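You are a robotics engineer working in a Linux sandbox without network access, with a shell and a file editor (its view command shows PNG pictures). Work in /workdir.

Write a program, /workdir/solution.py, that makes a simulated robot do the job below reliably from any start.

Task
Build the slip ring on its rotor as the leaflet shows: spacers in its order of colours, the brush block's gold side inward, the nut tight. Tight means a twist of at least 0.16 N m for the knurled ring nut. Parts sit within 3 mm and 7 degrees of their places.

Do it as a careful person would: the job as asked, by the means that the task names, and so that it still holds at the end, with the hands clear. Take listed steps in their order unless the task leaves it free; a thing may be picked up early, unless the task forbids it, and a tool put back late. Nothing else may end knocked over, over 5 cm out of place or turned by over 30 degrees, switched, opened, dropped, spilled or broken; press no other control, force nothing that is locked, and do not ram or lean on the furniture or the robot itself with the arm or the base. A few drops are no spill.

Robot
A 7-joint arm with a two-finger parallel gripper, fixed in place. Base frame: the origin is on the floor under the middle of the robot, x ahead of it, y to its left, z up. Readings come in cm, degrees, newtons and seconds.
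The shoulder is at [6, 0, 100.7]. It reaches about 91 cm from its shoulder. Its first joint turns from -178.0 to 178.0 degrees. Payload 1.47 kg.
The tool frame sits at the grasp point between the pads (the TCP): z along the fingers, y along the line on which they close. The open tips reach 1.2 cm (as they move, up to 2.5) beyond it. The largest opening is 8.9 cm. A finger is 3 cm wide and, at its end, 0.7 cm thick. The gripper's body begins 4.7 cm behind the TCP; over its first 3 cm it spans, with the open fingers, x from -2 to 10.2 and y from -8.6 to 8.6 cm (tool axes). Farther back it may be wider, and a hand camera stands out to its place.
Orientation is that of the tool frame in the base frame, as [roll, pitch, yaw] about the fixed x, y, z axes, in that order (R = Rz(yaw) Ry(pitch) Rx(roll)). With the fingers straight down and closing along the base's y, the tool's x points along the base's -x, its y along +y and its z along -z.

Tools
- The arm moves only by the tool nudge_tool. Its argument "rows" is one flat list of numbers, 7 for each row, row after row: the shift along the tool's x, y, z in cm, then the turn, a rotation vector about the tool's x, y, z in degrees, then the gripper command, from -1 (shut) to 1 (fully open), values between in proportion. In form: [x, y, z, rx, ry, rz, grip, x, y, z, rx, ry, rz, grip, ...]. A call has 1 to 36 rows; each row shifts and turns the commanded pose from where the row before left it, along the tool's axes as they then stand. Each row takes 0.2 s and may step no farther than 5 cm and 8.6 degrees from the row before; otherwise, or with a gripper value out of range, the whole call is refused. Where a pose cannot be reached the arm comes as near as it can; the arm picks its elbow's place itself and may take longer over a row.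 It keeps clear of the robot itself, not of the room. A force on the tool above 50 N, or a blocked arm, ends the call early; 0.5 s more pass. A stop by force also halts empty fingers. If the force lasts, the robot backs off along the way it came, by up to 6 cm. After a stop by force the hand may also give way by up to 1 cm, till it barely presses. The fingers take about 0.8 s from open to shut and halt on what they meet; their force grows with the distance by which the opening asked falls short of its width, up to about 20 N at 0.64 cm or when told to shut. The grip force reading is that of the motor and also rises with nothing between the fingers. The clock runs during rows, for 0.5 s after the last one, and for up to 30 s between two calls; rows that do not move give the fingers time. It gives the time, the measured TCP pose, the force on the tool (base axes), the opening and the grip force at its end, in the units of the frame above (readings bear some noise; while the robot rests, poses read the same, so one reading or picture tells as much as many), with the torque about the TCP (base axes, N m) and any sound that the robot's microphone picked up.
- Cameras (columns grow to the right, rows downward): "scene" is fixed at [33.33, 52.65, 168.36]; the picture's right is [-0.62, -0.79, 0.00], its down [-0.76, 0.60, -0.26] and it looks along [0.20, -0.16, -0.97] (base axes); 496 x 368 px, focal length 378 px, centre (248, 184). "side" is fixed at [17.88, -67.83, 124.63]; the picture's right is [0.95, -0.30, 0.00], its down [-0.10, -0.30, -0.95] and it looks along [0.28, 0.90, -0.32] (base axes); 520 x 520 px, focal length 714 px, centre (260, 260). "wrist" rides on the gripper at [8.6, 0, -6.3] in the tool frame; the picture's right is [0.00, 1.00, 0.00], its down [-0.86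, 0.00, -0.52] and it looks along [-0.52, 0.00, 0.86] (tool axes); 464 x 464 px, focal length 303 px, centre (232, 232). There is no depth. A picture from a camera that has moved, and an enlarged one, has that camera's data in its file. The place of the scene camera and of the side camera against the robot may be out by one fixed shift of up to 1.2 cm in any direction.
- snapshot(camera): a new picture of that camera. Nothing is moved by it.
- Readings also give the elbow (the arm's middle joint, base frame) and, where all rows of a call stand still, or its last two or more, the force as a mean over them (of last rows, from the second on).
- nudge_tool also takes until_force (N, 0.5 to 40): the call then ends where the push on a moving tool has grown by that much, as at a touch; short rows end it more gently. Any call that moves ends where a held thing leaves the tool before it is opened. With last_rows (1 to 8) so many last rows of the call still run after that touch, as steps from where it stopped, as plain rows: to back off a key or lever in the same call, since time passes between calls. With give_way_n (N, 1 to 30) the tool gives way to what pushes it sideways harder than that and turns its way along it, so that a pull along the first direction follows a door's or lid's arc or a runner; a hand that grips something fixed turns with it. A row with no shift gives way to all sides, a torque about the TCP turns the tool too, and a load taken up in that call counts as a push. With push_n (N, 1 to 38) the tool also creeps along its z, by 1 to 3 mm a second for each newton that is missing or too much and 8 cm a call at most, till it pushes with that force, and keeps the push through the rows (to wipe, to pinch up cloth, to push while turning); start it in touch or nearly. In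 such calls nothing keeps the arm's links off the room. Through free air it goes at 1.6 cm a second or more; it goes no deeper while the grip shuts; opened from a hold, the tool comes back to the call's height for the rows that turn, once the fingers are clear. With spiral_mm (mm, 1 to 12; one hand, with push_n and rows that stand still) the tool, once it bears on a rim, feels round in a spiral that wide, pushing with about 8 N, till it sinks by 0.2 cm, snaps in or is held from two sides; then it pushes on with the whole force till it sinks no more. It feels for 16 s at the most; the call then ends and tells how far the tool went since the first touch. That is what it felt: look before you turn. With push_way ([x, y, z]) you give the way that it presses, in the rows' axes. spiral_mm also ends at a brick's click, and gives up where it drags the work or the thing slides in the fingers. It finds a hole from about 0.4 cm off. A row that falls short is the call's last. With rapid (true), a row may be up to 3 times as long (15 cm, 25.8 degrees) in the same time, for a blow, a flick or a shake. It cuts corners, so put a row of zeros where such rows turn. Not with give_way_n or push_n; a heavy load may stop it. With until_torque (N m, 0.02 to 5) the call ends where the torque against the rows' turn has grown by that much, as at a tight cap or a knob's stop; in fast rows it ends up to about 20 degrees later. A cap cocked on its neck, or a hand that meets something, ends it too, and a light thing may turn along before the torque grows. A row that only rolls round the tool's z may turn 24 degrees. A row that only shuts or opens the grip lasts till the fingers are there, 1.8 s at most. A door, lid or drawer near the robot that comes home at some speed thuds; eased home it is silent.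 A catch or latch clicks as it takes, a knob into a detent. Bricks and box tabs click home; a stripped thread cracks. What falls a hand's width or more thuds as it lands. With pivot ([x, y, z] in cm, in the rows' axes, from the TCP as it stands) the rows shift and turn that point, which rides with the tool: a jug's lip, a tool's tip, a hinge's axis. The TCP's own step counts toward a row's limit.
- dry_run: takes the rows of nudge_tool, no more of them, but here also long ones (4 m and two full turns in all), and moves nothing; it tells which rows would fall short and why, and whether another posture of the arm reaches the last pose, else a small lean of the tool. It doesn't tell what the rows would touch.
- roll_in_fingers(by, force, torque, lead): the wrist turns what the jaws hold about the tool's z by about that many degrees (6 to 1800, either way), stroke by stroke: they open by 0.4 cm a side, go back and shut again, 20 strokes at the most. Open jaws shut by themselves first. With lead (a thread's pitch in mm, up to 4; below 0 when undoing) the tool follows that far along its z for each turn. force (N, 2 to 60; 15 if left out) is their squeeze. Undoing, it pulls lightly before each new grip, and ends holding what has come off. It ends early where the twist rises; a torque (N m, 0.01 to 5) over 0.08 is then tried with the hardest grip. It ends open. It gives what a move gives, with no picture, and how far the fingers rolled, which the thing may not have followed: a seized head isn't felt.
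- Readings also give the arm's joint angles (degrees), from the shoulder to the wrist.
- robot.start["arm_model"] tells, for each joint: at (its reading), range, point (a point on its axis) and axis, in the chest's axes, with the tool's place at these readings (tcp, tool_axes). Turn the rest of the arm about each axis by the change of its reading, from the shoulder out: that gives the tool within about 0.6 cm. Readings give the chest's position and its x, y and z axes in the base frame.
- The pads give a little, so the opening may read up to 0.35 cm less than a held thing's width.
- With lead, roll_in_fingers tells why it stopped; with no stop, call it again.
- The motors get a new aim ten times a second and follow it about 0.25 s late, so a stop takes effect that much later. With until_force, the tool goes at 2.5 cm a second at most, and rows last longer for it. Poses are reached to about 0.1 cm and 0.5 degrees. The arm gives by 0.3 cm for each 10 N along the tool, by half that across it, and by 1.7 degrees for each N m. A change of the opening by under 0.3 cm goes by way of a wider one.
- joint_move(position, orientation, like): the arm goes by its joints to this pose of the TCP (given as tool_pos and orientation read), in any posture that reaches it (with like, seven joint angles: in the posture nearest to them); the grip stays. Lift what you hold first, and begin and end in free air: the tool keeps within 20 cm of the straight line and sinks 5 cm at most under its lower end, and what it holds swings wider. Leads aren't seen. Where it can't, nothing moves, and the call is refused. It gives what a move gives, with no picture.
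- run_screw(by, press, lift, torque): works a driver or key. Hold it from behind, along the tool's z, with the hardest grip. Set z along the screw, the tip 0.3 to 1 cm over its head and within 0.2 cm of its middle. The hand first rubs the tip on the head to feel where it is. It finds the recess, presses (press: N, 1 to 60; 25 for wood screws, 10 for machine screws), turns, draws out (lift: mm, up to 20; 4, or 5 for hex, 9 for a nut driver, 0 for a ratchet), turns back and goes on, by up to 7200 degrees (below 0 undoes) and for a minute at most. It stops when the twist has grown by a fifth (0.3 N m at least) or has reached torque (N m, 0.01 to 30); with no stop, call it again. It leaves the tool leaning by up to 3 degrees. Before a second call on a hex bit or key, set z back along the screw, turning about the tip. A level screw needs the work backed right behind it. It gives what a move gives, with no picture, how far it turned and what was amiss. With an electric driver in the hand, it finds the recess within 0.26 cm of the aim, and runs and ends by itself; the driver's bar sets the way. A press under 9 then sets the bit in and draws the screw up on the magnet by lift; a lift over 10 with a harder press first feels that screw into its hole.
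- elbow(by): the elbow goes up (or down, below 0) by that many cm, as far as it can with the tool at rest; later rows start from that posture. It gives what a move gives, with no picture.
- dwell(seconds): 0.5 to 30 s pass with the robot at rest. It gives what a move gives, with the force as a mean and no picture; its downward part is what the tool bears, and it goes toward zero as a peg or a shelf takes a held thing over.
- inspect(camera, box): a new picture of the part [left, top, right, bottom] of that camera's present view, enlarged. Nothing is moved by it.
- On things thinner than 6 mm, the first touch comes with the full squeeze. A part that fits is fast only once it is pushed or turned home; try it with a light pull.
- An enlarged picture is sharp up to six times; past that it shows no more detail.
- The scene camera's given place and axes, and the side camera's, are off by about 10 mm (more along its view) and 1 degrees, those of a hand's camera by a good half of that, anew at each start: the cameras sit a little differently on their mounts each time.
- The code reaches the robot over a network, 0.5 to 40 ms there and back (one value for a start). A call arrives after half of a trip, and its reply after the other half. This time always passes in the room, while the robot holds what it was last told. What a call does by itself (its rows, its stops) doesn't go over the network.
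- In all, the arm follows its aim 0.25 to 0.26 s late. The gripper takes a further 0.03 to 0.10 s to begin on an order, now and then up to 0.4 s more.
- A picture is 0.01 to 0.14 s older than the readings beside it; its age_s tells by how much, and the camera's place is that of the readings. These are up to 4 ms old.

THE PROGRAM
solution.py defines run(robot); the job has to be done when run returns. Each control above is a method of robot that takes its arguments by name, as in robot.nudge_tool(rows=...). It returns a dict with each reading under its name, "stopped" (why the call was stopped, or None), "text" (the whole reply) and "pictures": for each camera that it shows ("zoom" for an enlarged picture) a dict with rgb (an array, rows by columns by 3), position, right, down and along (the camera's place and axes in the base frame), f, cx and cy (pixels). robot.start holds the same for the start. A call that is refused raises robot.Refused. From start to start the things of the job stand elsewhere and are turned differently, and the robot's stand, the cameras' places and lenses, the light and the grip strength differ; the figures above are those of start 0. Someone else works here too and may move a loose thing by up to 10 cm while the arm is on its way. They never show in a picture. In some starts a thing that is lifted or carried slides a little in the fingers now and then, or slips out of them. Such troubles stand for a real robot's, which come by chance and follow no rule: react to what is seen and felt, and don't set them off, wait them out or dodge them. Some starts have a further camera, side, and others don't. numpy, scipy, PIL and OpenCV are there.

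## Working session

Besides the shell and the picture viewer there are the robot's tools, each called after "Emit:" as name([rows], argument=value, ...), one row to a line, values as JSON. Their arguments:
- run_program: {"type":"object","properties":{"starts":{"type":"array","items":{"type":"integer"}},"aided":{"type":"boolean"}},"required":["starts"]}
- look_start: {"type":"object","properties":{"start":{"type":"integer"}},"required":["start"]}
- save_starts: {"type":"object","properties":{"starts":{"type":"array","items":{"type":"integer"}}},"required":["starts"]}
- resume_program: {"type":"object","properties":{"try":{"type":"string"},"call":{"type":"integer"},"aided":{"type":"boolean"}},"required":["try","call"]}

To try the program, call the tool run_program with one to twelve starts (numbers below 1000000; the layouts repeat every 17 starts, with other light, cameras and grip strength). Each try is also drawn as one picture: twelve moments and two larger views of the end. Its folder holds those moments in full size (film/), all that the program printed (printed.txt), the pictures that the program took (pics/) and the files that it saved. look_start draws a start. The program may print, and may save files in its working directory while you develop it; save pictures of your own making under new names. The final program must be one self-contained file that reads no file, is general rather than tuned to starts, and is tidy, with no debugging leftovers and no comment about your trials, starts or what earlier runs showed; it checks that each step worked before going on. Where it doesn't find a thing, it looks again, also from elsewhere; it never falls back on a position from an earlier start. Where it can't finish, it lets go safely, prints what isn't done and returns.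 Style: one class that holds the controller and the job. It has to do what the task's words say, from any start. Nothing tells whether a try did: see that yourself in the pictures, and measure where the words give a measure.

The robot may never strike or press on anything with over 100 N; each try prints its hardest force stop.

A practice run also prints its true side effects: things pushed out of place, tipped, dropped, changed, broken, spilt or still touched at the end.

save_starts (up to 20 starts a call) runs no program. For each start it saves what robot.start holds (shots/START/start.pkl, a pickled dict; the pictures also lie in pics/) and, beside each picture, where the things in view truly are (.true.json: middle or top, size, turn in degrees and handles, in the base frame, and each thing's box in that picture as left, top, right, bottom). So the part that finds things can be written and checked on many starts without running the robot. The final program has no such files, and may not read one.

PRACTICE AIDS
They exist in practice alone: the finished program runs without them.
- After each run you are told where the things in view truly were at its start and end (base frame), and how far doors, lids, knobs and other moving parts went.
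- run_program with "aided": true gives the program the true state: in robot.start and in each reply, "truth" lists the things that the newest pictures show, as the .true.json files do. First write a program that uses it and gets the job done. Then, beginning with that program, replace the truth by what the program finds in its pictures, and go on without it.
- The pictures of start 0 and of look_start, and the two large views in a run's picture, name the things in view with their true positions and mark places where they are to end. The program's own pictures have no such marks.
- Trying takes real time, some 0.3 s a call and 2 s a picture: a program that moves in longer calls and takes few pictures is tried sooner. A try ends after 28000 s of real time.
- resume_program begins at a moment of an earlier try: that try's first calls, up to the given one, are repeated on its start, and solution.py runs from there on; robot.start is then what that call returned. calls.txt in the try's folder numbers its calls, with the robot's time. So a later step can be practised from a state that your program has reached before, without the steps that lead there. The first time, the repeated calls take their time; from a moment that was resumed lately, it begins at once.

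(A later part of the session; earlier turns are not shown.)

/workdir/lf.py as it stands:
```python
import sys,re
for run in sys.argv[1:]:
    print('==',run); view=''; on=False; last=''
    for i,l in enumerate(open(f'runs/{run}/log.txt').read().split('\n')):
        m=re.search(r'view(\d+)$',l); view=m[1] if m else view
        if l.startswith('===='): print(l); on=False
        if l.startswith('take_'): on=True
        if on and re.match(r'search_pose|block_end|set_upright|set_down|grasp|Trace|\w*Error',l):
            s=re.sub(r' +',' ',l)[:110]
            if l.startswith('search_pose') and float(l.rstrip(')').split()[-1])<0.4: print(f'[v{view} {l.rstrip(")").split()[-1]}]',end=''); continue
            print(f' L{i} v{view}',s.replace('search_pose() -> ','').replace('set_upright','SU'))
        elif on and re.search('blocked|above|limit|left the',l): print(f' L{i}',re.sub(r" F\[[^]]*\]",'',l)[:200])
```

```bash
cd /workdir && wc -l src/*.py && cat src/job.py
```

```text
   73 src/devtail.py
  932 src/job.py
  594 src/vision.py
 1599 total


# The hand

def tool_axes(yaw, tilt):
    """The tool's x, y and z as rows. Yaw is the side of the camera; tilt leans the fingers toward that side."""
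    out, c, s = heading(yaw), np.cos(np.radians(tilt)), np.sin(np.radians(tilt))
    return np.array([out * c + UP * s, heading(yaw - 90), out * s - UP * c])


def tip_depth(gap):
    """How far the fingertips reach beyond the TCP; they swing forward on links as they close."""
    return np.sqrt(5.5 ** 2 - (gap / 2 - 0.9) ** 2) - 3.0


def hand_boxes(gap):
    """The hand as boxes in the tool frame: the fingers first, then links, body, camera and wrist."""
    half, tip = gap / 2, tip_depth(gap)
    right = [(-1.55, 1.55, half, half + 0.75, tip - 3.8, tip), (-1.55, 1.55, half, half + 1.4, tip - 4, tip - 1.6),
             (-1.8, 1.8, half, half + 2.6, -4.7, tip - 3.6)]
    left = [(x0, x1, -y1, -y0, z0, z1) for x0, x1, y0, y1, z0, z1 in right]
    return [box for pair in zip(right, left) for box in pair] + [
        (-2, 2, -half - 4.2, half + 4.2, -7.7, -4.7), (2, 10.4, -2.5, 2.5, -7.7, -4.7),
        (2, 12.5, -3, 3, -12, -7.7), (-4.5, 4.5, -6, 6, -20, -7.7)]


def hand_points(gap):
    grids = [np.meshgrid(*[np.linspace(a, b, int((b - a) / (0.6 if k < 4 else 1.4)) + 2)
                           for a, b in zip(box[::2], box[1::2])]) for k, box in enumerate(hand_boxes(gap))]
    return np.vstack([np.stack(grid, -1).reshape(-1, 3) for grid in grids])


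def pinch(point, width, yaw, tilt, dip=0.13):
    """The TCP's place that has the pads' ends just above a point.

    A leaning hand meets it nearer to their lower corners, so that these are at most dip lower.
    """
    lean = abs(np.sin(np.radians(tilt)))
    inset = min(1.5, dip / max(lean, 1e-6))
    edge = np.array([np.copysign(1.5 - inset, -tilt), 0, tip_depth(width)])
    return point + (0.1 + inset * lean) * UP - edge @ tool_axes(yaw, tilt)


class SlipRingJob:
    """Drives the arm and builds the slip ring.

    A step that cannot be done raises RuntimeError; a move in which the held part slips out raises InterruptedError.
    """

    def __init__(self, robot):
        self.robot = robot
        self.shoulder = np.add(robot.start["chest position"], robot.start["arm_model"]["point"][1])
        self.mount = np.zeros(6)    # error of the hand camera's mount
        self.table = BENCH
        self.foot = None            # the rotor's axis on the bench
        self.front = None           # the direction from the rotor to the leaflet
        self.leaflet = None         # pose of the middle of the leaflet's lower edge
        self.things = []            # what lies loose on the bench
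        self.done = []
        self.held = None
        self.opening = FULL_GAP
        self.stack = FLANGE_TOP     # height of what is on the shaft
        self.stand = None           # pose of the brush block's stand once it is empty
        self.housing = None         # pose of the housing once it is on
        self.read(robot.start)

    # Arm and gripper

    def read(self, reply):
        self.position = np.array(reply["tool_pos"], float)
        self.axes = Rotation.from_euler("xyz", reply["orientation"], degrees=True).as_matrix().T
        self.gap = reply["finger_gap"]
        self.joints = reply["joint angles"]
        yaw = np.degrees(np.arctan2(self.axes[1, 0], -self.axes[1, 1]))
        by_joints = self.bearing(self.position) - self.joints[6]
        self.yaw = by_joints + wrap(yaw - by_joints)
        self.tilt = np.degrees(np.arctan2(self.axes[0, 2], -self.axes[2, 2]))
        return reply

    def bearing(self, point):
        return np.degrees(np.arctan2(point[1] - self.shoulder[1], point[0] - self.shoulder[0]))

    def nudge(self, steps, **options):
        grip = 2 * self.opening / FULL_GAP - 1
        rows = [float(value) for step in steps for value in (*step, grip)]
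        stopped = self.read(self.robot.nudge_tool(rows=rows, **options))["stopped"]
        if self.held and (self.gap < 0.4 or "left the tool" in str(stopped)):
            self.held = None
            raise InterruptedError("it slipped out of the fingers")
        return stopped

    def move(self, position, yaw=None, tilt=None, step=3.0, **options):
        """Goes in a straight line, bent inward where that is out of reach. Gives the reason if it was stopped."""
        bearing = self.bearing(position)
        yaw = self.yaw if yaw is None else bearing + wrap(yaw - bearing)
        start = np.array([*self.position, self.yaw, self.tilt])
        way = np.array([*position, yaw, self.tilt if tilt is None else tilt]) - start
        count = int(max(np.linalg.norm(way[:3]) / step, np.linalg.norm(way[3:]) / 7.0)) + 1
        steps, at, axes = [], self.position, self.axes
        for pose in start + way * np.linspace(0, 1, count + 1)[1:, None]:
            turned = tool_axes(*pose[3:])
            for _ in range(3):
                pose[:3] -= max(0, self.stretch(pose[:3], *pose[3:]) - 63.6) * heading(self.bearing(pose))
            shift = pose[:3] - at
            shift *= 4.9 / max(4.9, np.linalg.norm(shift))
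            steps.append([*axes @ shift, *Rotation.from_matrix(axes @ turned.T).as_rotvec(degrees=True)])
            at, axes = at + shift, turned
        for first in range(0, count, 36):
            stopped = self.nudge(steps[first:first + 36], **options)
            if stopped:
                return stopped
        return None

    def settle(self, position, yaw, tilt, within=0.07):
        """Corrects the pose until it is in line with its aim."""
        for _ in range(5):
            self.move(position, yaw, tilt)
            if np.linalg.norm((self.position - position)[:2]) < within:
                break
        return np.linalg.norm(self.position - position) < 0.4

    def lower(self, position, yaw, tilt, force=5, step=0.25):
        """Goes down gently until it arrives or touches. Gives the height that is left."""
        self.move(position, yaw, tilt, step, until_force=force)
        return self.position[2] - position[2]

    def set_opening(self, opening):
        self.opening = opening
        self.nudge([np.zeros(6)])

    def cruise_height(self, tilt):
        """The TCP's height at which the hand and its load pass over the shaft."""
        axes = tool_axes(0, tilt)
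        lowest = (hand_points(3.0) @ axes)[:, 2].min()
        if self.held:
            lowest = min(lowest, (self.held.origin @ axes)[2] - 0.5)
        return self.table + SHAFT_TOP + 1.5 - lowest

    def rise(self):
        height = self.cruise_height(self.tilt)
        for _ in range(3):
            if self.position[2] < height - 0.5:
                self.move([*self.position[:2], height], step=2.0)

    def travel(self, position, yaw, tilt):
        """Goes up, across above everything on the bench, and stays over the position or at it."""
        self.rise()
        if abs(self.joints[2]) > 50:
            self.read(self.robot.elbow(by=15))
        above = np.array([*position[:2], max(position[2], self.cruise_height(tilt))])
        for _ in range(3):
            self.move(above, yaw, tilt)
            if np.linalg.norm(self.position - above) < 1 and max(abs(wrap(self.yaw - yaw)), abs(self.tilt - tilt)) < 3:
                return True
        return False

    # Choosing poses

    def stretch(self, position, yaw, tilt):
        """How far the wrist is from the shoulder in this pose."""
        along = tool_axes(yaw, tilt)[2]
        out = position - 24.7 * along - self.shoulder
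        axial = out @ along
        return np.hypot(axial, np.linalg.norm(out - axial * along) - 7.6)

    def reaches(self, position, yaw, tilt):
        return 20 < self.stretch(position, yaw, tilt) < 62.8 and abs(wrap(yaw - self.bearing(position))) < 166

    def credible(self, thing, target):
        """There is only one housing and one brush block, so their weaker sightings are not in the way."""
        if thing.kind not in ("housing", "block"):
            return True
        rivals = [other for other in self.things if other.kind == thing.kind]
        return all(other is not target and other.score < 2 * thing.score for other in rivals)

    def clearance(self, points, target=None):
        """The least distance from these points to what stands on the bench, other than the target."""
        things = [thing for thing in self.things if thing is not target and self.credible(thing, target)]
        posts = [(thing.at, *SIZES[thing.kind]) for thing in things]
        posts += [(thing.at, 2.8, 2.2) for thing in things if thing.kind == "block"]
        if self.stand is not None and (target is None or target is self.foot or target.kind != "block"):
            posts += [(self.stand.origin + [x, y, 0] @ self.stand.axes, 0.9, 1.8) for x in (-0.8, 0.8) for y in (-1.5, 0, 1.5)]
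        if self.foot is not None and target is not self.foot:
            posts += [(self.foot, 0.6, SHAFT_TOP), (self.foot, 3.6, FLANGE_TOP), (self.foot, 2.1, self.stack)]
            posts += [(self.foot + heading(self.front + 90) * side, 3.9, 0.9) for side in (-2.2, 2.2)]
            if self.housing is not None:
                posts.append((self.foot + POCKET.out * heading(self.housing[3]), 1.5, FLANGE_TOP + HOUSING_HEIGHT))
        height = points[:, 2] - self.table
        room = np.inf
        for at, radius, top in posts:
            aside = np.linalg.norm(points[:, :2] - at[:2], axis=1) - radius
            room = min(room, np.hypot(aside.clip(0), (height - top).clip(0)).min())
        if self.leaflet is not None:
            back, left, _ = self.leaflet.axes @ (points - self.leaflet.origin).T
            ahead = height * np.sin(LEAN) - back * np.cos(LEAN)
            room = min(room, np.maximum(ahead, np.abs(left) - LEAFLET.half).min() - 0.5)
        return room

    def plan(self, place, options, gap, target=None):
        """The best of the options (cost, yaw, tilt) whose pose place(yaw, tilt) is in reach and clear."""
        hand, best, least = hand_points(gap), None, np.inf
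        for cost, yaw, tilt in sorted(options):
            if cost >= least:
                break
            position = place(yaw, tilt)
            above = np.array([*position[:2], max(position[2], self.table + 19)])
            if self.reaches(position, yaw, tilt) and self.reaches(above, yaw, tilt):
                room = self.clearance(position + hand @ tool_axes(yaw, tilt), target)
                cost += 25 * max(0, 2 - room) ** 2
                if room > 0.15 and cost < least:
                    best, least = (position, yaw, tilt), cost
        return best

    # Looking

    def picture(self, point=None, half=None):
        """A picture from the hand's camera, enlarged to half a width of that many cm round a point if given."""
        if point is None:
            taken = self.robot.snapshot(camera="wrist")["pictures"]["wrist"]
        else:
            camera = self.camera()
            full = camera.rgb.shape[0]
            size = int(np.clip(2 * half * pixels_per_cm(camera, point), full / 6 + 1, full))
            left, top = np.clip(project(camera, point) - size / 2, 0, full - size).astype(int).tolist()
            taken = self.robot.inspect(camera="wrist", box=[left, top, left + size, top + size])["pictures"]["zoom"]
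        view = make_view(taken, self.mount)
        fingers = np.concatenate([box_faces(*box) for box in hand_boxes(self.gap)[:6]])
        view.hidden = cv2.dilate(paint(view, fingers @ self.axes + self.position), np.ones((7, 7)))
        return view

    def camera(self):
        lens = self.robot.start["pictures"]["wrist"]
        axes = np.array([[0, 1, 0], np.cross(GAZE, [0, 1, 0]), GAZE]) @ self.axes
        return make_view(dict(lens, position=self.position + CAMERA @ self.axes, right=axes[0], down=axes[1],
                              along=axes[2]), self.mount)

    def aim(self, point, side, tilt, distance):
        """Points the camera at a point, from as near as it can to that side (from the arm's bearing) and tilt."""
        def place(yaw, lean):
            return point - (CAMERA + distance * GAZE) @ tool_axes(yaw, lean)

        options = [(abs(turn) + 1.5 * abs(lean), self.bearing(point) + side + turn, tilt + lean)
                   for turn in range(-90, 91, 10) for lean in range(-30, 31, 5) if abs(tilt + lean) <= 40]
        pose = self.plan(place, options, FULL_GAP)
        self.rise()
        self.opening = FULL_GAP
        if pose is None or not self.travel(*pose):
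            return False
        if self.position[2] > pose[0][2] + 1:
            self.move(*pose, step=2.0)
        return True

    def find_rotor(self):
        scene = self.robot.start["pictures"].get("scene")
        first = self.bearing(unproject(make_view(scene, self.mount), [scene["cx"], scene["cy"]], self.table)
                             if scene else self.position)
        self.move([*self.position[:2], max(self.position[2], self.table + 32)])
        for radius in (54, 42, 62):
            for turn in (0, 35, -35, 70, -70, 105, -105, 140, -140):
                point = np.append(self.shoulder[:2], self.table) + radius * heading(first + turn)
                if abs(first + turn) < 100 and self.aim(point, 0, 31, 44):
                    view = self.picture()
                    plate = find_plate(view, self.table)
                    if plate is not None:
                        self.foot = np.append(plate[:2], self.table)
                        self.front = wrap(plate[2] + 180 * (abs(wrap(plate[2] - self.bearing(plate))) > 90))
                        self.leaflet = upright(*self.foot + 16 * heading(self.front), self.front)
                        return view
        raise RuntimeError("the rotor was not found")

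    def calibrate_camera(self, views):
        """Looks at the rotor from all round, which gives its place and the error of the camera's mount."""
        marks = []
        for side, tilt, distance in ((0, 25, 32), (80, 0, 27), (155, -20, 33), (-155, 0, 26), (-80, -10, 33),
                                     (-30, 15, 27), (40, 10, 30), (120, 10, 30), (-120, 0, 30)):
            if not self.aim(self.foot + 3 * UP, side, tilt, distance):
                continue
            views.append(self.picture())
            plate = find_plate(views[-1], self.table)
            if plate is not None:
                foot = np.append(plate[:2], self.table)
                marks += filter(None, [sight_flange(self.picture(foot + FLANGE_MIDDLE * UP, 4.6), foot)])
            if len(marks) >= 5:
                for within in (2.4, 0.5):
                    rings = [ring for view in views for ring in find_rings(view, self.table)]
                    self.mount, self.foot, misses = calibrate(rings, marks, self.mount, self.table, within)
                    self.table = self.foot[2]
                    for view in views + [mark.view for mark in marks]:
                        remount(view, self.mount)
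                if (misses < 0.08).sum() >= 5:
< truncated lines 296-647 >
...opening = 5.6
            if pose is not None and self.travel(*pose) and self.grasp(pose, 4.2, p[:3], p[3]):
                with suppress(InterruptedError):
                    self.move(*self.carrying_pose(p[:3], self.front + 180 - self.held.spin), until_torque=0.3)
                    self.push_home(seat[2] - 0.1)
                self.release()
            if look() is None:
                break
        raise RuntimeError("the housing does not sit in its place")

    def put_housing(self, _):
        if not self.insert(self.foot + self.stack * UP, 1.5, lambda: self.front + 180 - self.held.spin,
                           lambda: self.see_held(HOUSING, 5, 5.5, 5, 0.45)):
            return False
        self.push_home(self.table + FLANGE_TOP - 0.1)
        return True

    def seat_housing(self, _):
        if self.see_housing() is None:
            return False
        self.true_up_housing(self.see_housing)
        return True

    def take_block(self, thing):
        """Takes the brush block. Its pose has x toward the silver side, which is to face outward."""
        p, views = self.measure_standing(BLOCK_IN_STAND, thing.at, [0.4, 0], range(0, 180, 15))
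        if p is None:
            self.forget(thing)
            return False
        faces = [block_face(view, upright(*p)) for view in views]
        for turn in (0, 180, 30, 210, -30, 150):
            if abs(sum(faces)) < 2 and self.aim(p[:3] + 4 * UP, wrap(p[3] + turn - self.bearing(p)), -10, 24):
                faces.append(block_face(self.picture(p[:3] + 4 * UP, 5), upright(*p)))
        if abs(sum(faces)) < 2:
            return False
        p[3] += 180 * (sum(faces) > 0)
        pose = self.tall_grasp(thing, p, 2.0, BLOCK_HEIGHT - 2.2, 1.05, [(180, 0), (0, 20)])
        if not self.take_tall(thing, BLOCK_IN_STAND, p, pose, 2.0, 3.2):
            return False
        self.stand = self.stand or upright(*p)
        return True

    def block_lift(self):
        """How far above the pocket's floor the block sits, or None. Its place also tells the housing's turn."""
        floor = self.foot + (FLANGE_TOP + POCKET.floor) * UP
        seeds = [[*floor + POCKET.out * heading(turn) + lift * UP, turn]
                 for turn in self.front + 180 + np.arange(-30, 31, 10) for lift in np.arange(0, 4.5, 0.5)]
        p, _ = self.measure(BLOCK_IN_POCKET, floor + 5 * UP, seeds, 0.4, [0.3, 0.3, 0.5, 5])
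        if p is None or abs(np.linalg.norm((p[:3] - floor)[:2]) - POCKET.out) > 0.35:
            return None
        self.housing[3] = np.degrees(np.arctan2(p[1] - floor[1], p[0] - floor[0]))
        return p[2] - floor[2]

    def put_block(self, _):
        self.move(self.position + 2 * UP, step=0.5)
        slot = self.housing[:3] + POCKET.out * heading(self.housing[3])
        if not self.insert(slot + POCKET.top * UP, 1.2, lambda: self.housing[3] - self.held.spin,
                           lambda: self.see_held(BLOCK, 3, 4.5, 1, 0.5)):
            return False
        self.push_home(slot[2] + POCKET.floor + 0.5)
        return True

    def seat_block(self, _):
        """Whether the block is down in its pocket, after a light press if need be, with the housing turned right."""
        for _ in range(3):
            lift = self.block_lift()
            if lift is None:
                return False
            if lift < 0.25:
                self.true_up_housing(self.block_lift)
                return True
            outside = self.foot + (POCKET.out + 0.6) * heading(self.housing[3])
            self.press(outside + (FLANGE_TOP + POCKET.floor + BLOCK_HEIGHT) * UP, self.housing[3] + 90, 0)
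        raise RuntimeError("it does not go down in its pocket")

    # The nut

    def turn_nut(self, degrees):
        """Takes the nut on the shaft afresh and turns it. Gives the robot's account, or None if no nut is there."""
        around = self.foot + (self.stack + 0.35 + tip_depth(3.0)) * UP
        self.opening = 4.4
        if self.position[2] > around[2] + 1.5:
            self.travel(around, self.bearing(around), 0)
            self.settle(np.append(around[:2], self.position[2]), None, 0, 0.15)
            self.lower(around, None, 0)
        self.settle(around, None, 0)
        self.set_opening(0)
        if abs(self.gap - 2 * RINGS["nut"][0]) > 0.4:
            return None
        lead = float(np.copysign(NUT_PITCH_MM, degrees))
        return self.read(self.robot.roll_in_fingers(by=degrees, force=15, torque=NUT_TORQUE, lead=lead))["text"]

    def seat_nut(self, kind):
        """Screws the nut down until the twist rises, and checks that it has come to rest on the cover."""
        for _ in range(14):
            account = self.turn_nut(540)
            if account is None:
                self.release()
                return False
            if "rose to the torque" in account:
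                self.release()
                lift = self.ring_lift(kind)
                if lift is not None and lift < 0.3:
                    return True
        raise RuntimeError("it does not get tight")

    # Parts that have fallen

    def measure_fallen(self, kind, at):
        """The pose of a part that rests near this place in any way, or None."""
        shape, rests = resting_ways(kind)
        middle = SIZES[kind][1] / 2
        seeds = [[*at[:2], self.table + height, way, lean, spin] for height, lean, spin in rests for way in range(0, 360, 15)]
        spread, least = (1.3, 0.72) if kind in RINGS else (4.6, 0.47)
        p, views = self.measure(shape, np.append(at[:2], self.table + 1.5), seeds, spread, [1, 1, 0.3, 10, 5, 10],
                                lambda p: leaning(p, middle), least)
        if p is not None and kind == "block" and p[4] > 30:
            if sum(block_end(view, leaning(p, middle)) for view in views) < 0:
                p[3:] = p[3] + 180, 180 - p[4], -p[5]
        return None if p is None or np.linalg.norm(p[:2] - self.foot[:2]) < middle + 1 else leaning(p, middle)

    def find_fallen(self, kind, near):
        """Looks at all that is new on the bench, the nearest to this place first, until it finds the part."""
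        tried = []
        for views in self.search(near):
            count = len(self.things)
            self.notice(views)
            places = [(0.5, thing.at) for thing in self.things[count:] if thing.kind == kind]
            self.things[count:] = [thing for thing in self.things[count:] if thing.kind in RINGS and thing.kind != kind]
            strays = group([s for view in views for s in find_strays(view, self.table) if self.on_bench(s)], 1.5)
            places += [(seen[1].score, (seen[0].top + seen[1].top) / 2) for seen in strays if len(seen) > 1]
            places = [(np.linalg.norm((at - near)[:2]) - 100 * score, at) for score, at in places if not self.listed(at)]
            for _, at in sorted(places, key=lambda place: place[0])[:8]:
                if all(np.linalg.norm((at - other)[:2]) > 1 for other in tried):
                    tried.append(at)
                    pose = self.measure_fallen(kind, at)
                    if pose is not None:
                        return pose
        raise RuntimeError("it was not found")

    def fallen_grasp(self, kind, grip, width, way, lean):
        """Plans a grasp on a part that leans that way. Also gives the hand's tilt that sets it upright, or None.

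        A ring need only be tipped so far that it falls flat.
        """
        steepest, spare = (45, 45) if kind in RINGS else (70, 2)

        def upright_tilt(yaw, tilt):
            needed = tilt + lean * np.cos(np.radians(yaw - way))
            return np.clip(needed, -35, steepest) if -35 - spare <= needed <= steepest + spare else None

        point = np.append(grip[:2], max(self.table, grip[2] - (1.6 if lean > 45 else 0.45)))
        dip = max(0.13, 0.4 * (grip[2] - point[2]))
        turns = range(0, 360, 15) if lean < 12 else (0, 7, -7, 180, 187, 173)
        options = [(abs(tilt) + lean * abs(heading(turn)[1]) + 150 * (upright_tilt(way + turn, tilt) is None), way + turn, tilt)
                   for turn in turns for tilt in range(-35, 41, 5)]
        pose = self.plan(lambda yaw, tilt: pinch(point, width, yaw, tilt, dip), options, width + 1.2)
        return pose, pose and upright_tilt(*pose[1:])

    def take_fallen(self, kind, pose):
        """Takes a fallen part across its width, by its top end if it can. Gives how it is held, or None."""
        axis = pose.axes[2] * (-1 if kind in RINGS and pose.axes[2, 2] < 0 else 1)
        lean, way = np.degrees([np.arccos(axis[2]), np.arctan2(axis[1], axis[0])])
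        if kind in RINGS:
            radius, height = RINGS[kind]
            grips = [(2 * radius, height / 2, 0)] + ([(height, height / 2, 90)] if lean > 70 else [])
        elif kind == "housing":
            grips = [(4.2, height, 0) for height in (7.4, 8.2, 4.0, 0.5) if height > 7 or abs(pose.axes[0, 2]) > 0.9]
        else:
            grips = [(2.0 if abs(pose.axes[1, 2]) < 0.7 else 0.8, height, 0) for height in (5.0, 6.2, 3.3, 1.6, 0.4)]
        for width, height, turn in grips:
            grip = pose.origin + height * pose.axes[2]
            grasp, tipped = self.fallen_grasp(kind, grip, width, way + turn, lean)
            if grasp is None:
                continue
            tipping = tipped is not None and height >= grips[0][1] and not turn
            below = np.append(grip[:2], self.table)
            self.rise()
            self.opening = width + 1.2
            if not self.travel(*grasp) or not self.grasp(grasp, width, pose.origin if tipping else below):
                break
            self.held.tilt = tipped if tipping else grasp[2]
            ends = pose.origin - below + np.outer([grips[0][1], 0], pose.axes[2])
            return Record(tipping=tipping, below=below, ends=ends, width=grips[0][0], yaw=grasp[1], tilt=grasp[2],
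                          way=way, lean=lean)
        return None

    def set_upright(self, kind, pose):
        """Takes a fallen part, tips it upright and lowers it onto a free spot.

        Where it lies too awkwardly for that, it is only laid down again in a better way.
        """
        hold = self.take_fallen(kind, pose)
        if hold is None:
            return
        width = hold.width

        def lies_well(at, yaw):
            top, foot = at + hold.ends @ upright(0, 0, 0, yaw - hold.yaw).axes
            return (self.clearance(np.linspace(top, foot, 4)) > width
                    and self.fallen_grasp(kind, top, width, hold.way + yaw - hold.yaw, hold.lean)[1] is not None)

        spots = [self.foot + [back, left, 0] @ upright(*self.foot, self.front).axes
                 for back in (-6, -1, 4, 9) for left in (9, 13, 17, 21, -9, -13, -17, -21)]
        spots = [at for at in spots + [hold.below] if self.clearance(at[None]) > SIZES[kind][0] + 0.5]
        for at in sorted(spots, key=lambda at: 0.1 * abs(np.linalg.norm(at - self.shoulder) - 62) - min(self.clearance(at[None]), 7)):
            turns = range(-30, 31, 15) if hold.tipping else range(-160, 161, 20)
            options = [(abs(turn), self.bearing(at) + turn, self.held.tilt) for turn in turns
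                       if hold.tipping or lies_well(at, self.bearing(at) + turn)]
            down = self.plan(lambda yaw, _: self.carrying_pose(at, yaw)[0], options, width + 1.4)
            if down is not None and self.travel(down[0], down[1], hold.tilt) and self.set_down(at, down[1]):
                return
        self.held.origin, self.held.tilt = self.held.origin * 0, hold.tilt
        self.set_down(hold.below + tip_depth(width) * UP, hold.yaw)

    def retrieve(self, kind, near):
        """Finds a part that has fallen and lists it, once it stands upright on the bench."""
        for _ in range(9):
            pose = self.find_fallen(kind, near)
            middle = pose.origin + SIZES[kind][1] / 2 * pose.axes[2]
            if abs(pose.axes[2, 2]) > 0.99 and middle[2] < self.table + SIZES[kind][1] / 2 + (0.3 if kind in RINGS else 0.7):
                self.things.append(Record(kind=kind, at=np.append(middle[:2], self.table), score=9.0, tries=0))
                return
            with suppress(InterruptedError):
                self.set_upright(kind, pose)
            near = self.position + tip_depth(self.gap) * self.axes[2]
            self.release()
            self.move(self.position, tilt=0)
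        raise RuntimeError("it has fallen and could not be set upright")

    # The job

    def survey(self):
        views = [self.find_rotor()]
        views += self.overview(18) + self.overview(-17)
        self.calibrate_camera(views)
        order = self.read_order()
        self.notice(views)
        return order

    def add(self, kind):
        """Takes a part, puts it in and checks its seat. One that slips out or does not go in is taken again."""
        take, put, seat = {"housing": (self.take_housing, self.put_housing, self.seat_housing),
                           "block": (self.take_block, self.put_block, self.seat_block),
                           "nut": (self.take_ring, self.put_ring, self.seat_nut),
                           }.get(kind, (self.take_ring, self.put_ring, self.seat_ring))
        for _ in range(8):
            if not self.fetch(kind, take):
                self.forget(Record(kind=kind), alike=True)
                self.retrieve(kind, self.foot)
                continue
            with suppress(InterruptedError):
                if not put(kind):
                    self.put_back()
                    continue
            left_at = self.position
            self.release()
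            if np.linalg.norm((left_at - self.foot)[:2]) < 7 and seat(kind):
                self.stack += RINGS[kind][1] if kind in RINGS else 0
                self.done.append(kind)
                return
            self.retrieve(kind, left_at)
        raise RuntimeError("it could not be put in its place")

    def withdraw(self):
        with suppress(InterruptedError):
            if self.held:
                self.put_back()
        self.rise()
        self.move([*self.position[:2], max(self.position[2], self.table + 26)])

    def run(self):
        steps = ["the whole slip ring"]
        try:
            first, second, third, fourth = self.survey()
            steps = ["bearing", first, "brass", second, "brass", third, "brass", fourth, "bearing",
                     "housing", "block", "cover", "nut"]
            while steps:
                self.add(steps[0])
                steps.pop(0)
            steps = ["the last check of the brush block"]
            if not self.seat_block("block"):
                raise RuntimeError("it is not seen in its pocket")
            print("The slip ring is built and its nut is tight.")
        except (RuntimeError, InterruptedError, self.robot.Refused) as trouble:
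            print(f"Stopped at {steps[0]}: {trouble}. Not done: {', '.join(steps)}.")
        self.withdraw()


def run(robot):
    SlipRingJob(robot).run()
```

```bash
cd /workdir && python3 lf.py 017_start111 017_start109 | cut -c1-260 | head -120; cat d_drop.py; cat build.py; cat src/devtail.py; cat src/trace.txt
```

```text
== 017_start111
==== DROP housing 65 9
 L106 v29 ([ 41.27 17.58 76.07 204.02 90.11 -75.32], 0.57)
 L116 v29 grasp(([38.11 16.18 76.93], 24.02, 0), 4.20) -> True
 L126 v29 set_down([25.16 53.37 74.03], 110.25) -> True
 L127 v29 SU(housing, <>) -> None
 L142 v34 ([ 24.07 56.55 76.03 290.82 89.43 -76.11], 0.62)
 L152 v34 grasp(([25.58 52.57 77.3 ], -69.18, -20), 4.20) -> True
 L161 v34 set_down([25.16 53.37 74.03], 70.25) -> True
 L162 v34 SU(housing, <>) -> None
 L177 v39 ([25.2 53.23 77.88 1.94 -0.07 -7.12], 0.60)
==== DROP block 10 14
 L230 v49 ([ 50.44 33.84 74.35 142.98 89.42 9.73], 0.66)
 L232 v49 block_end() -> 0.07
 L233 v49 block_end() -> 0.10
 L242 v49 grasp(([49.22 34.75 76.99], 142.98, -20), 2.00) -> True
 L252 v49 set_down([49.08 34.86 74.03], 38.97) -> True
 L253 v49 SU(block, <>) -> None
 L268 v54 ([ 49.07 34.79 77.29 221.89 1.39 -2.6 ], 0.50)
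==== DROP block 50 9
 L289 v58 ([49.08 34.7 74.01 34.6 ], 0.72)
 L301 v60 ([49.07 34.73 73.93 37.47], 0.78)
 L320 v65 ([48.99 34.76 74.01 43.94], 0.72)
[v67 0.09] L341 v69 ([49. 34.79 74. 43.9 ], 0.72)
 L353 v71 ([49.07 34.7 73.97 35.26], 0.74)
 L374 v77 ([48.98 34.8 74. 43.93], 0.72)
 L387 v79 ([49.07 34.74 73.95 38.61], 0.77)
 L399 v81 ([49.08 34.68 74.06 34.33], 0.72)
 L421 v87 ([49.07 34.74 73.96 38.25], 0.77)
 L433 v89 ([49.07 34.75 73.93 38.01], 0.78)
 L445 v91 ([49.02 34.74 73.99 41.25], 0.77)
==== DROP housing 65 9
 L498 v100 ([ 26.93 56.27 76.04 333.02 89.31 -75.46], 0.59)
 L508 v100 grasp(([29.11 55.16 77.36], -26.98, 25), 4.20) -> True
 L517 v100 set_down([25.16 53.37 74.03], -69.75) -> True
 L518 v100 SU(housing, <>) -> None
 L532 v105 ([ 23.87 57.33 76.07 289.09 89.3 -75.48], 0.57)
 L542 v105 grasp(([25.26 53.3 77.35], -70.91, -20), 4.20) -> True
 L551 v105 set_down([25.16 53.37 74.03], 70.25) -> True
 L552 v105 SU(housing, <>) -> None
 L567 v110 ([25.29 53.25 77.85 3.8 -0.06 -8.75], 0.62)
==== DROP cover 70 5.5
 L609 v117 ([ 36. 12.35 74.42 166.02 -1.19 0.01], 0.85)
== 017_start109
==== DROP housing 65 9
 L91 v23 ([ 43.77 16.72 76.06 222.58 89.91 76.15], 0.68)
 L101 v23 grasp(([40.41 13.81 77.34], 35.58, 25), 4.20) -> True
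 L110 v23 set_down([49.13 22.26 73.96], 67.31) -> True
 L111 v23 SU(housing, <>) -> None
 L126 v28 ([ 50.5 25.64 76.06 249.87 89.77 75.62], 0.70)
 L136 v28 grasp(([49.03 21.64 77.31], -110.13, -20), 4.20) -> True
 L148 v28 set_down([49.13 22.26 73.96], 27.31) -> True
 L149 v28 SU(housing, <>) -> None
 L164 v33 ([ 49.06 22.32 77.87 110.7 -0.07 -8.43], 0.70)
==== DROP block 10 14
[v42 0.38][v43 0.36][v44 0.36][v46 0.34][v47 0.26][v49 0.17][v51 0.09][v53 0.34][v54 0.21][v56 0.33][v57 0.30][v58 0.26][v60 0.14][v62 0.12][v67 0.31][v68 0.23][v70 0.19][v72 0.34][v73 0.33][v74 0.38][v76 0.24][v78 0.09][v80 0.16][v82 0.09][v88 0.32][v89 0.26]
[v108 0.35][v109 0.22][v111 0.26][v113 0.20]==== DROP block 50 9
==== DROP housing 65 9
 L480 v133 ([ 41.27 16.3 73.95 105.02], 0.66)
 L495 v135 grasp(([41.27 16.3 81.01], 285.02, 0), 4.20) -> True
[v140 0.13] L526 v142 ([ 40.03 19.16 77.36 311.38 89.77 -0.36], 0.59)
 L536 v142 grasp(([42.85 15.97 78.61], -48.62, -20), 4.20) -> True
 L545 v142 set_down([49.13 22.26 73.96], 27.31) -> True
 L546 v142 SU(housing, <>) -> None
 L561 v147 ([49.2 22.29 77.83 33.69 -0.41 -6.27], 0.70)
==== DROP cover 70 5.5
 L603 v154 ([ 61.3 23.99 74.36 186.69 -1.07 0.01], 0.91)
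def drop(job, kind, tilt, height, shift=(0, 0), turn=0):
    take = {"housing": job.take_housing, "block": job.take_block}.get(kind, job.take_ring)
    log("==== DROP", kind, tilt, height)
    if not job.fetch(kind, take): print("nofetch", kind); return
    with suppress(InterruptedError):
        at = job.held.thing.at + [*shift, 0]
        job.move(job.position + 2 * UP, step=0.5)
        yaw = job.bearing(at) + turn
        job.travel(at + 20 * UP, yaw, job.held.tilt)
        job.travel(at + 20 * UP, yaw, tilt)
        job.lower(at + height * UP, yaw, tilt, step=0.5)
    near = job.position
    job.held = None; job.set_opening(7); job.release(); job.move(job.position, tilt=0)
    t0 = _N[0]
    try:
        job.retrieve(kind, near); print(kind, "ok", _N[0] - t0, job.things[-1].at[:2], end="; ")
    except RuntimeError as e:
        print(kind, "FAIL", e, end="; ")
def DEV_MAIN(job):
    job.survey()
    for a in TESTS: drop(job, *a)
    job.withdraw()
import sys
src=open('src/vision.py').read()+open('src/job.py').read()
if len(sys.argv)>1 and sys.argv[1]=='final':
    open('solution.py','w').write(src)
else:
    main=open(sys.argv[1]).read() if len(sys.argv)>1 else 'def DEV_MAIN(job): job.run()\n'
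    tr=open('src/trace.txt').read()
    open('solution.py','w').write(src+'\n'+tr+'\n'+main+open('src/devtail.py').read())
compile(open('solution.py').read(),'s','exec')


# ---- development wrapper
import pickle, time, os, traceback, sys
np.set_printoptions(precision=2, suppress=True, linewidth=200)
_LOG = open("log.txt", "w")
_N = [0]
_VIEWS = []
def log(*a):
    print(*a, file=_LOG, flush=True)
class Proxy:
    def __init__(s, r): s._r = r; s.start = r.start; s.Refused = r.Refused
    def __getattr__(s, name):
        def call(**kw):
            r = getattr(s._r, name)(**kw); _N[0] += 1
            if name in ("snapshot", "inspect"):
                log(f"  #{_N[0]} {name} view{len(_VIEWS)}")
            else:
                o = {k: v for k, v in kw.items() if k != "rows"}
                extra = [l for l in r["text"].split("\n") if l.split(":")[0] not in ("t", "tool_pos", "orientation", "wrist_force", "mean force", "ft_torque", "finger_gap", "grasp_force", "joint angles", "elbow", "chest position", "chest axes", "joints allow a turn about the tool's z of")]
                log(f"  #{_N[0]} {name[:5]} n{len(kw.get('rows', [])) // 7} {o or ''} t{r.get('t')} {r.get('tool_pos')} {r.get('orientation')} F{r.get('mean force', r.get('wrist_force'))} gap{r.get('finger_gap')} j{[round(j) for j in r.get('joint angles', [])]}", *extra)
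            return r
        return call
def short(v):
    if isinstance(v, Record): return "<" + " ".join(f"{k}={short(x)}" for k, x in vars(v).items() if k in ("kind", "at", "order", "top")) + ">"
    if isinstance(v, (list, tuple)): return "(" + ", ".join(short(x) for x in v[:5]) + ")"
    if isinstance(v, (float, np.floating)): return f"{v:.2f}"
    if callable(v): return v.__name__
    return str(v)
def trace(owner, name, args=True):
    f = getattr(owner, name) if owner else globals()[name]
    def g(*a, **k):
        r = f(*a, **k)
        log(f"{name}({', '.join(short(x) for x in a[bool(owner):][:2]) if args else ''}) -> {short(r)}")
        return r
    setattr(owner, name, g) if owner else globals().__setitem__(name, g)
_picture = SlipRingJob.picture
def picture(self, *a, **k):
    v = _picture(self, *a, **k); v.n = len(_VIEWS); v.marks = []
    v.state = dict(position=self.position, axes=self.axes, gap=self.gap, call=_N[0], foot=self.foot, front=self.front, stack=self.stack, held=self.held and Record(**vars(self.held)))
    _VIEWS.append(v); return v
SlipRingJob.picture = picture
_fit = fit_pose
def fit_pose(views, shape, pose_of, guess, reaches, slack=None):
    x, q = _fit(views, shape, pose_of, guess, reaches, slack)
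    if len(x) > 2 or reaches[-1] < 0.06:
        for v in views:
            v.marks.append((q, posed(shape.outline(v, pose_of(x))[0], pose_of(x))[:, :3].astype(np.float32)))
    return x, q
_see = SlipRingJob.see_held
def see_held(self, *a):
    o, t, s = self.held.origin, self.held.tilt, self.held.spin; r = _see(self, *a)
    log("HELD", self.held.thing.kind, r, self.held.origin, "moved", self.held.origin - o, f"tilt {self.held.tilt:.1f} ({self.held.tilt - t:+.1f}) spin {self.held.spin - s:+.1f} q {max([m[0] for m in _VIEWS[-1].marks] + [0]):.2f}")
    return r
SlipRingJob.see_held = see_held
_notice = SlipRingJob.notice
def notice(self, views):
    n = len(self.things); _notice(self, views)
    if len(self.things) > n: log("NEW", "; ".join(f"{t.kind} {t.at[:2]} {t.score:.1f}" for t in self.things[n:]))
SlipRingJob.notice = notice
for n in TRACE_M.split():
    if hasattr(SlipRingJob, n): trace(SlipRingJob, n)
for n in TRACE_F.split():
    if n in globals(): trace(None, n, False)
def run(robot):
    job = SlipRingJob(Proxy(robot)); t0 = time.time()
    try:
        DEV_MAIN(job)
    except Exception:
        log(traceback.format_exc()); print(traceback.format_exc()[-120:])
    log("END foot", job.foot, "front", job.front, "leaflet", job.leaflet, "mount", job.mount, "real", round(time.time() - t0), "cpu", round(time.process_time()))
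    for v in _VIEWS: v.rgb = cv2.imencode(".png", v.rgb.astype(np.uint8))[1]; v.hidden = cv2.imencode(".png", v.hidden)[1]
    pickle.dump(_VIEWS, open("views.pkl", "wb"))
TRACE_M = "read_order ring_grasp take_ring approach grasp insert ring_lift put_ring add tall_grasp take_tall take_housing take_block lower press put_back set_down block_lift true_up_housing measure find_fallen set_upright retrieve"
TRACE_F = "find_plate calibrate read_leaflet block_face block_end search_pose"
```

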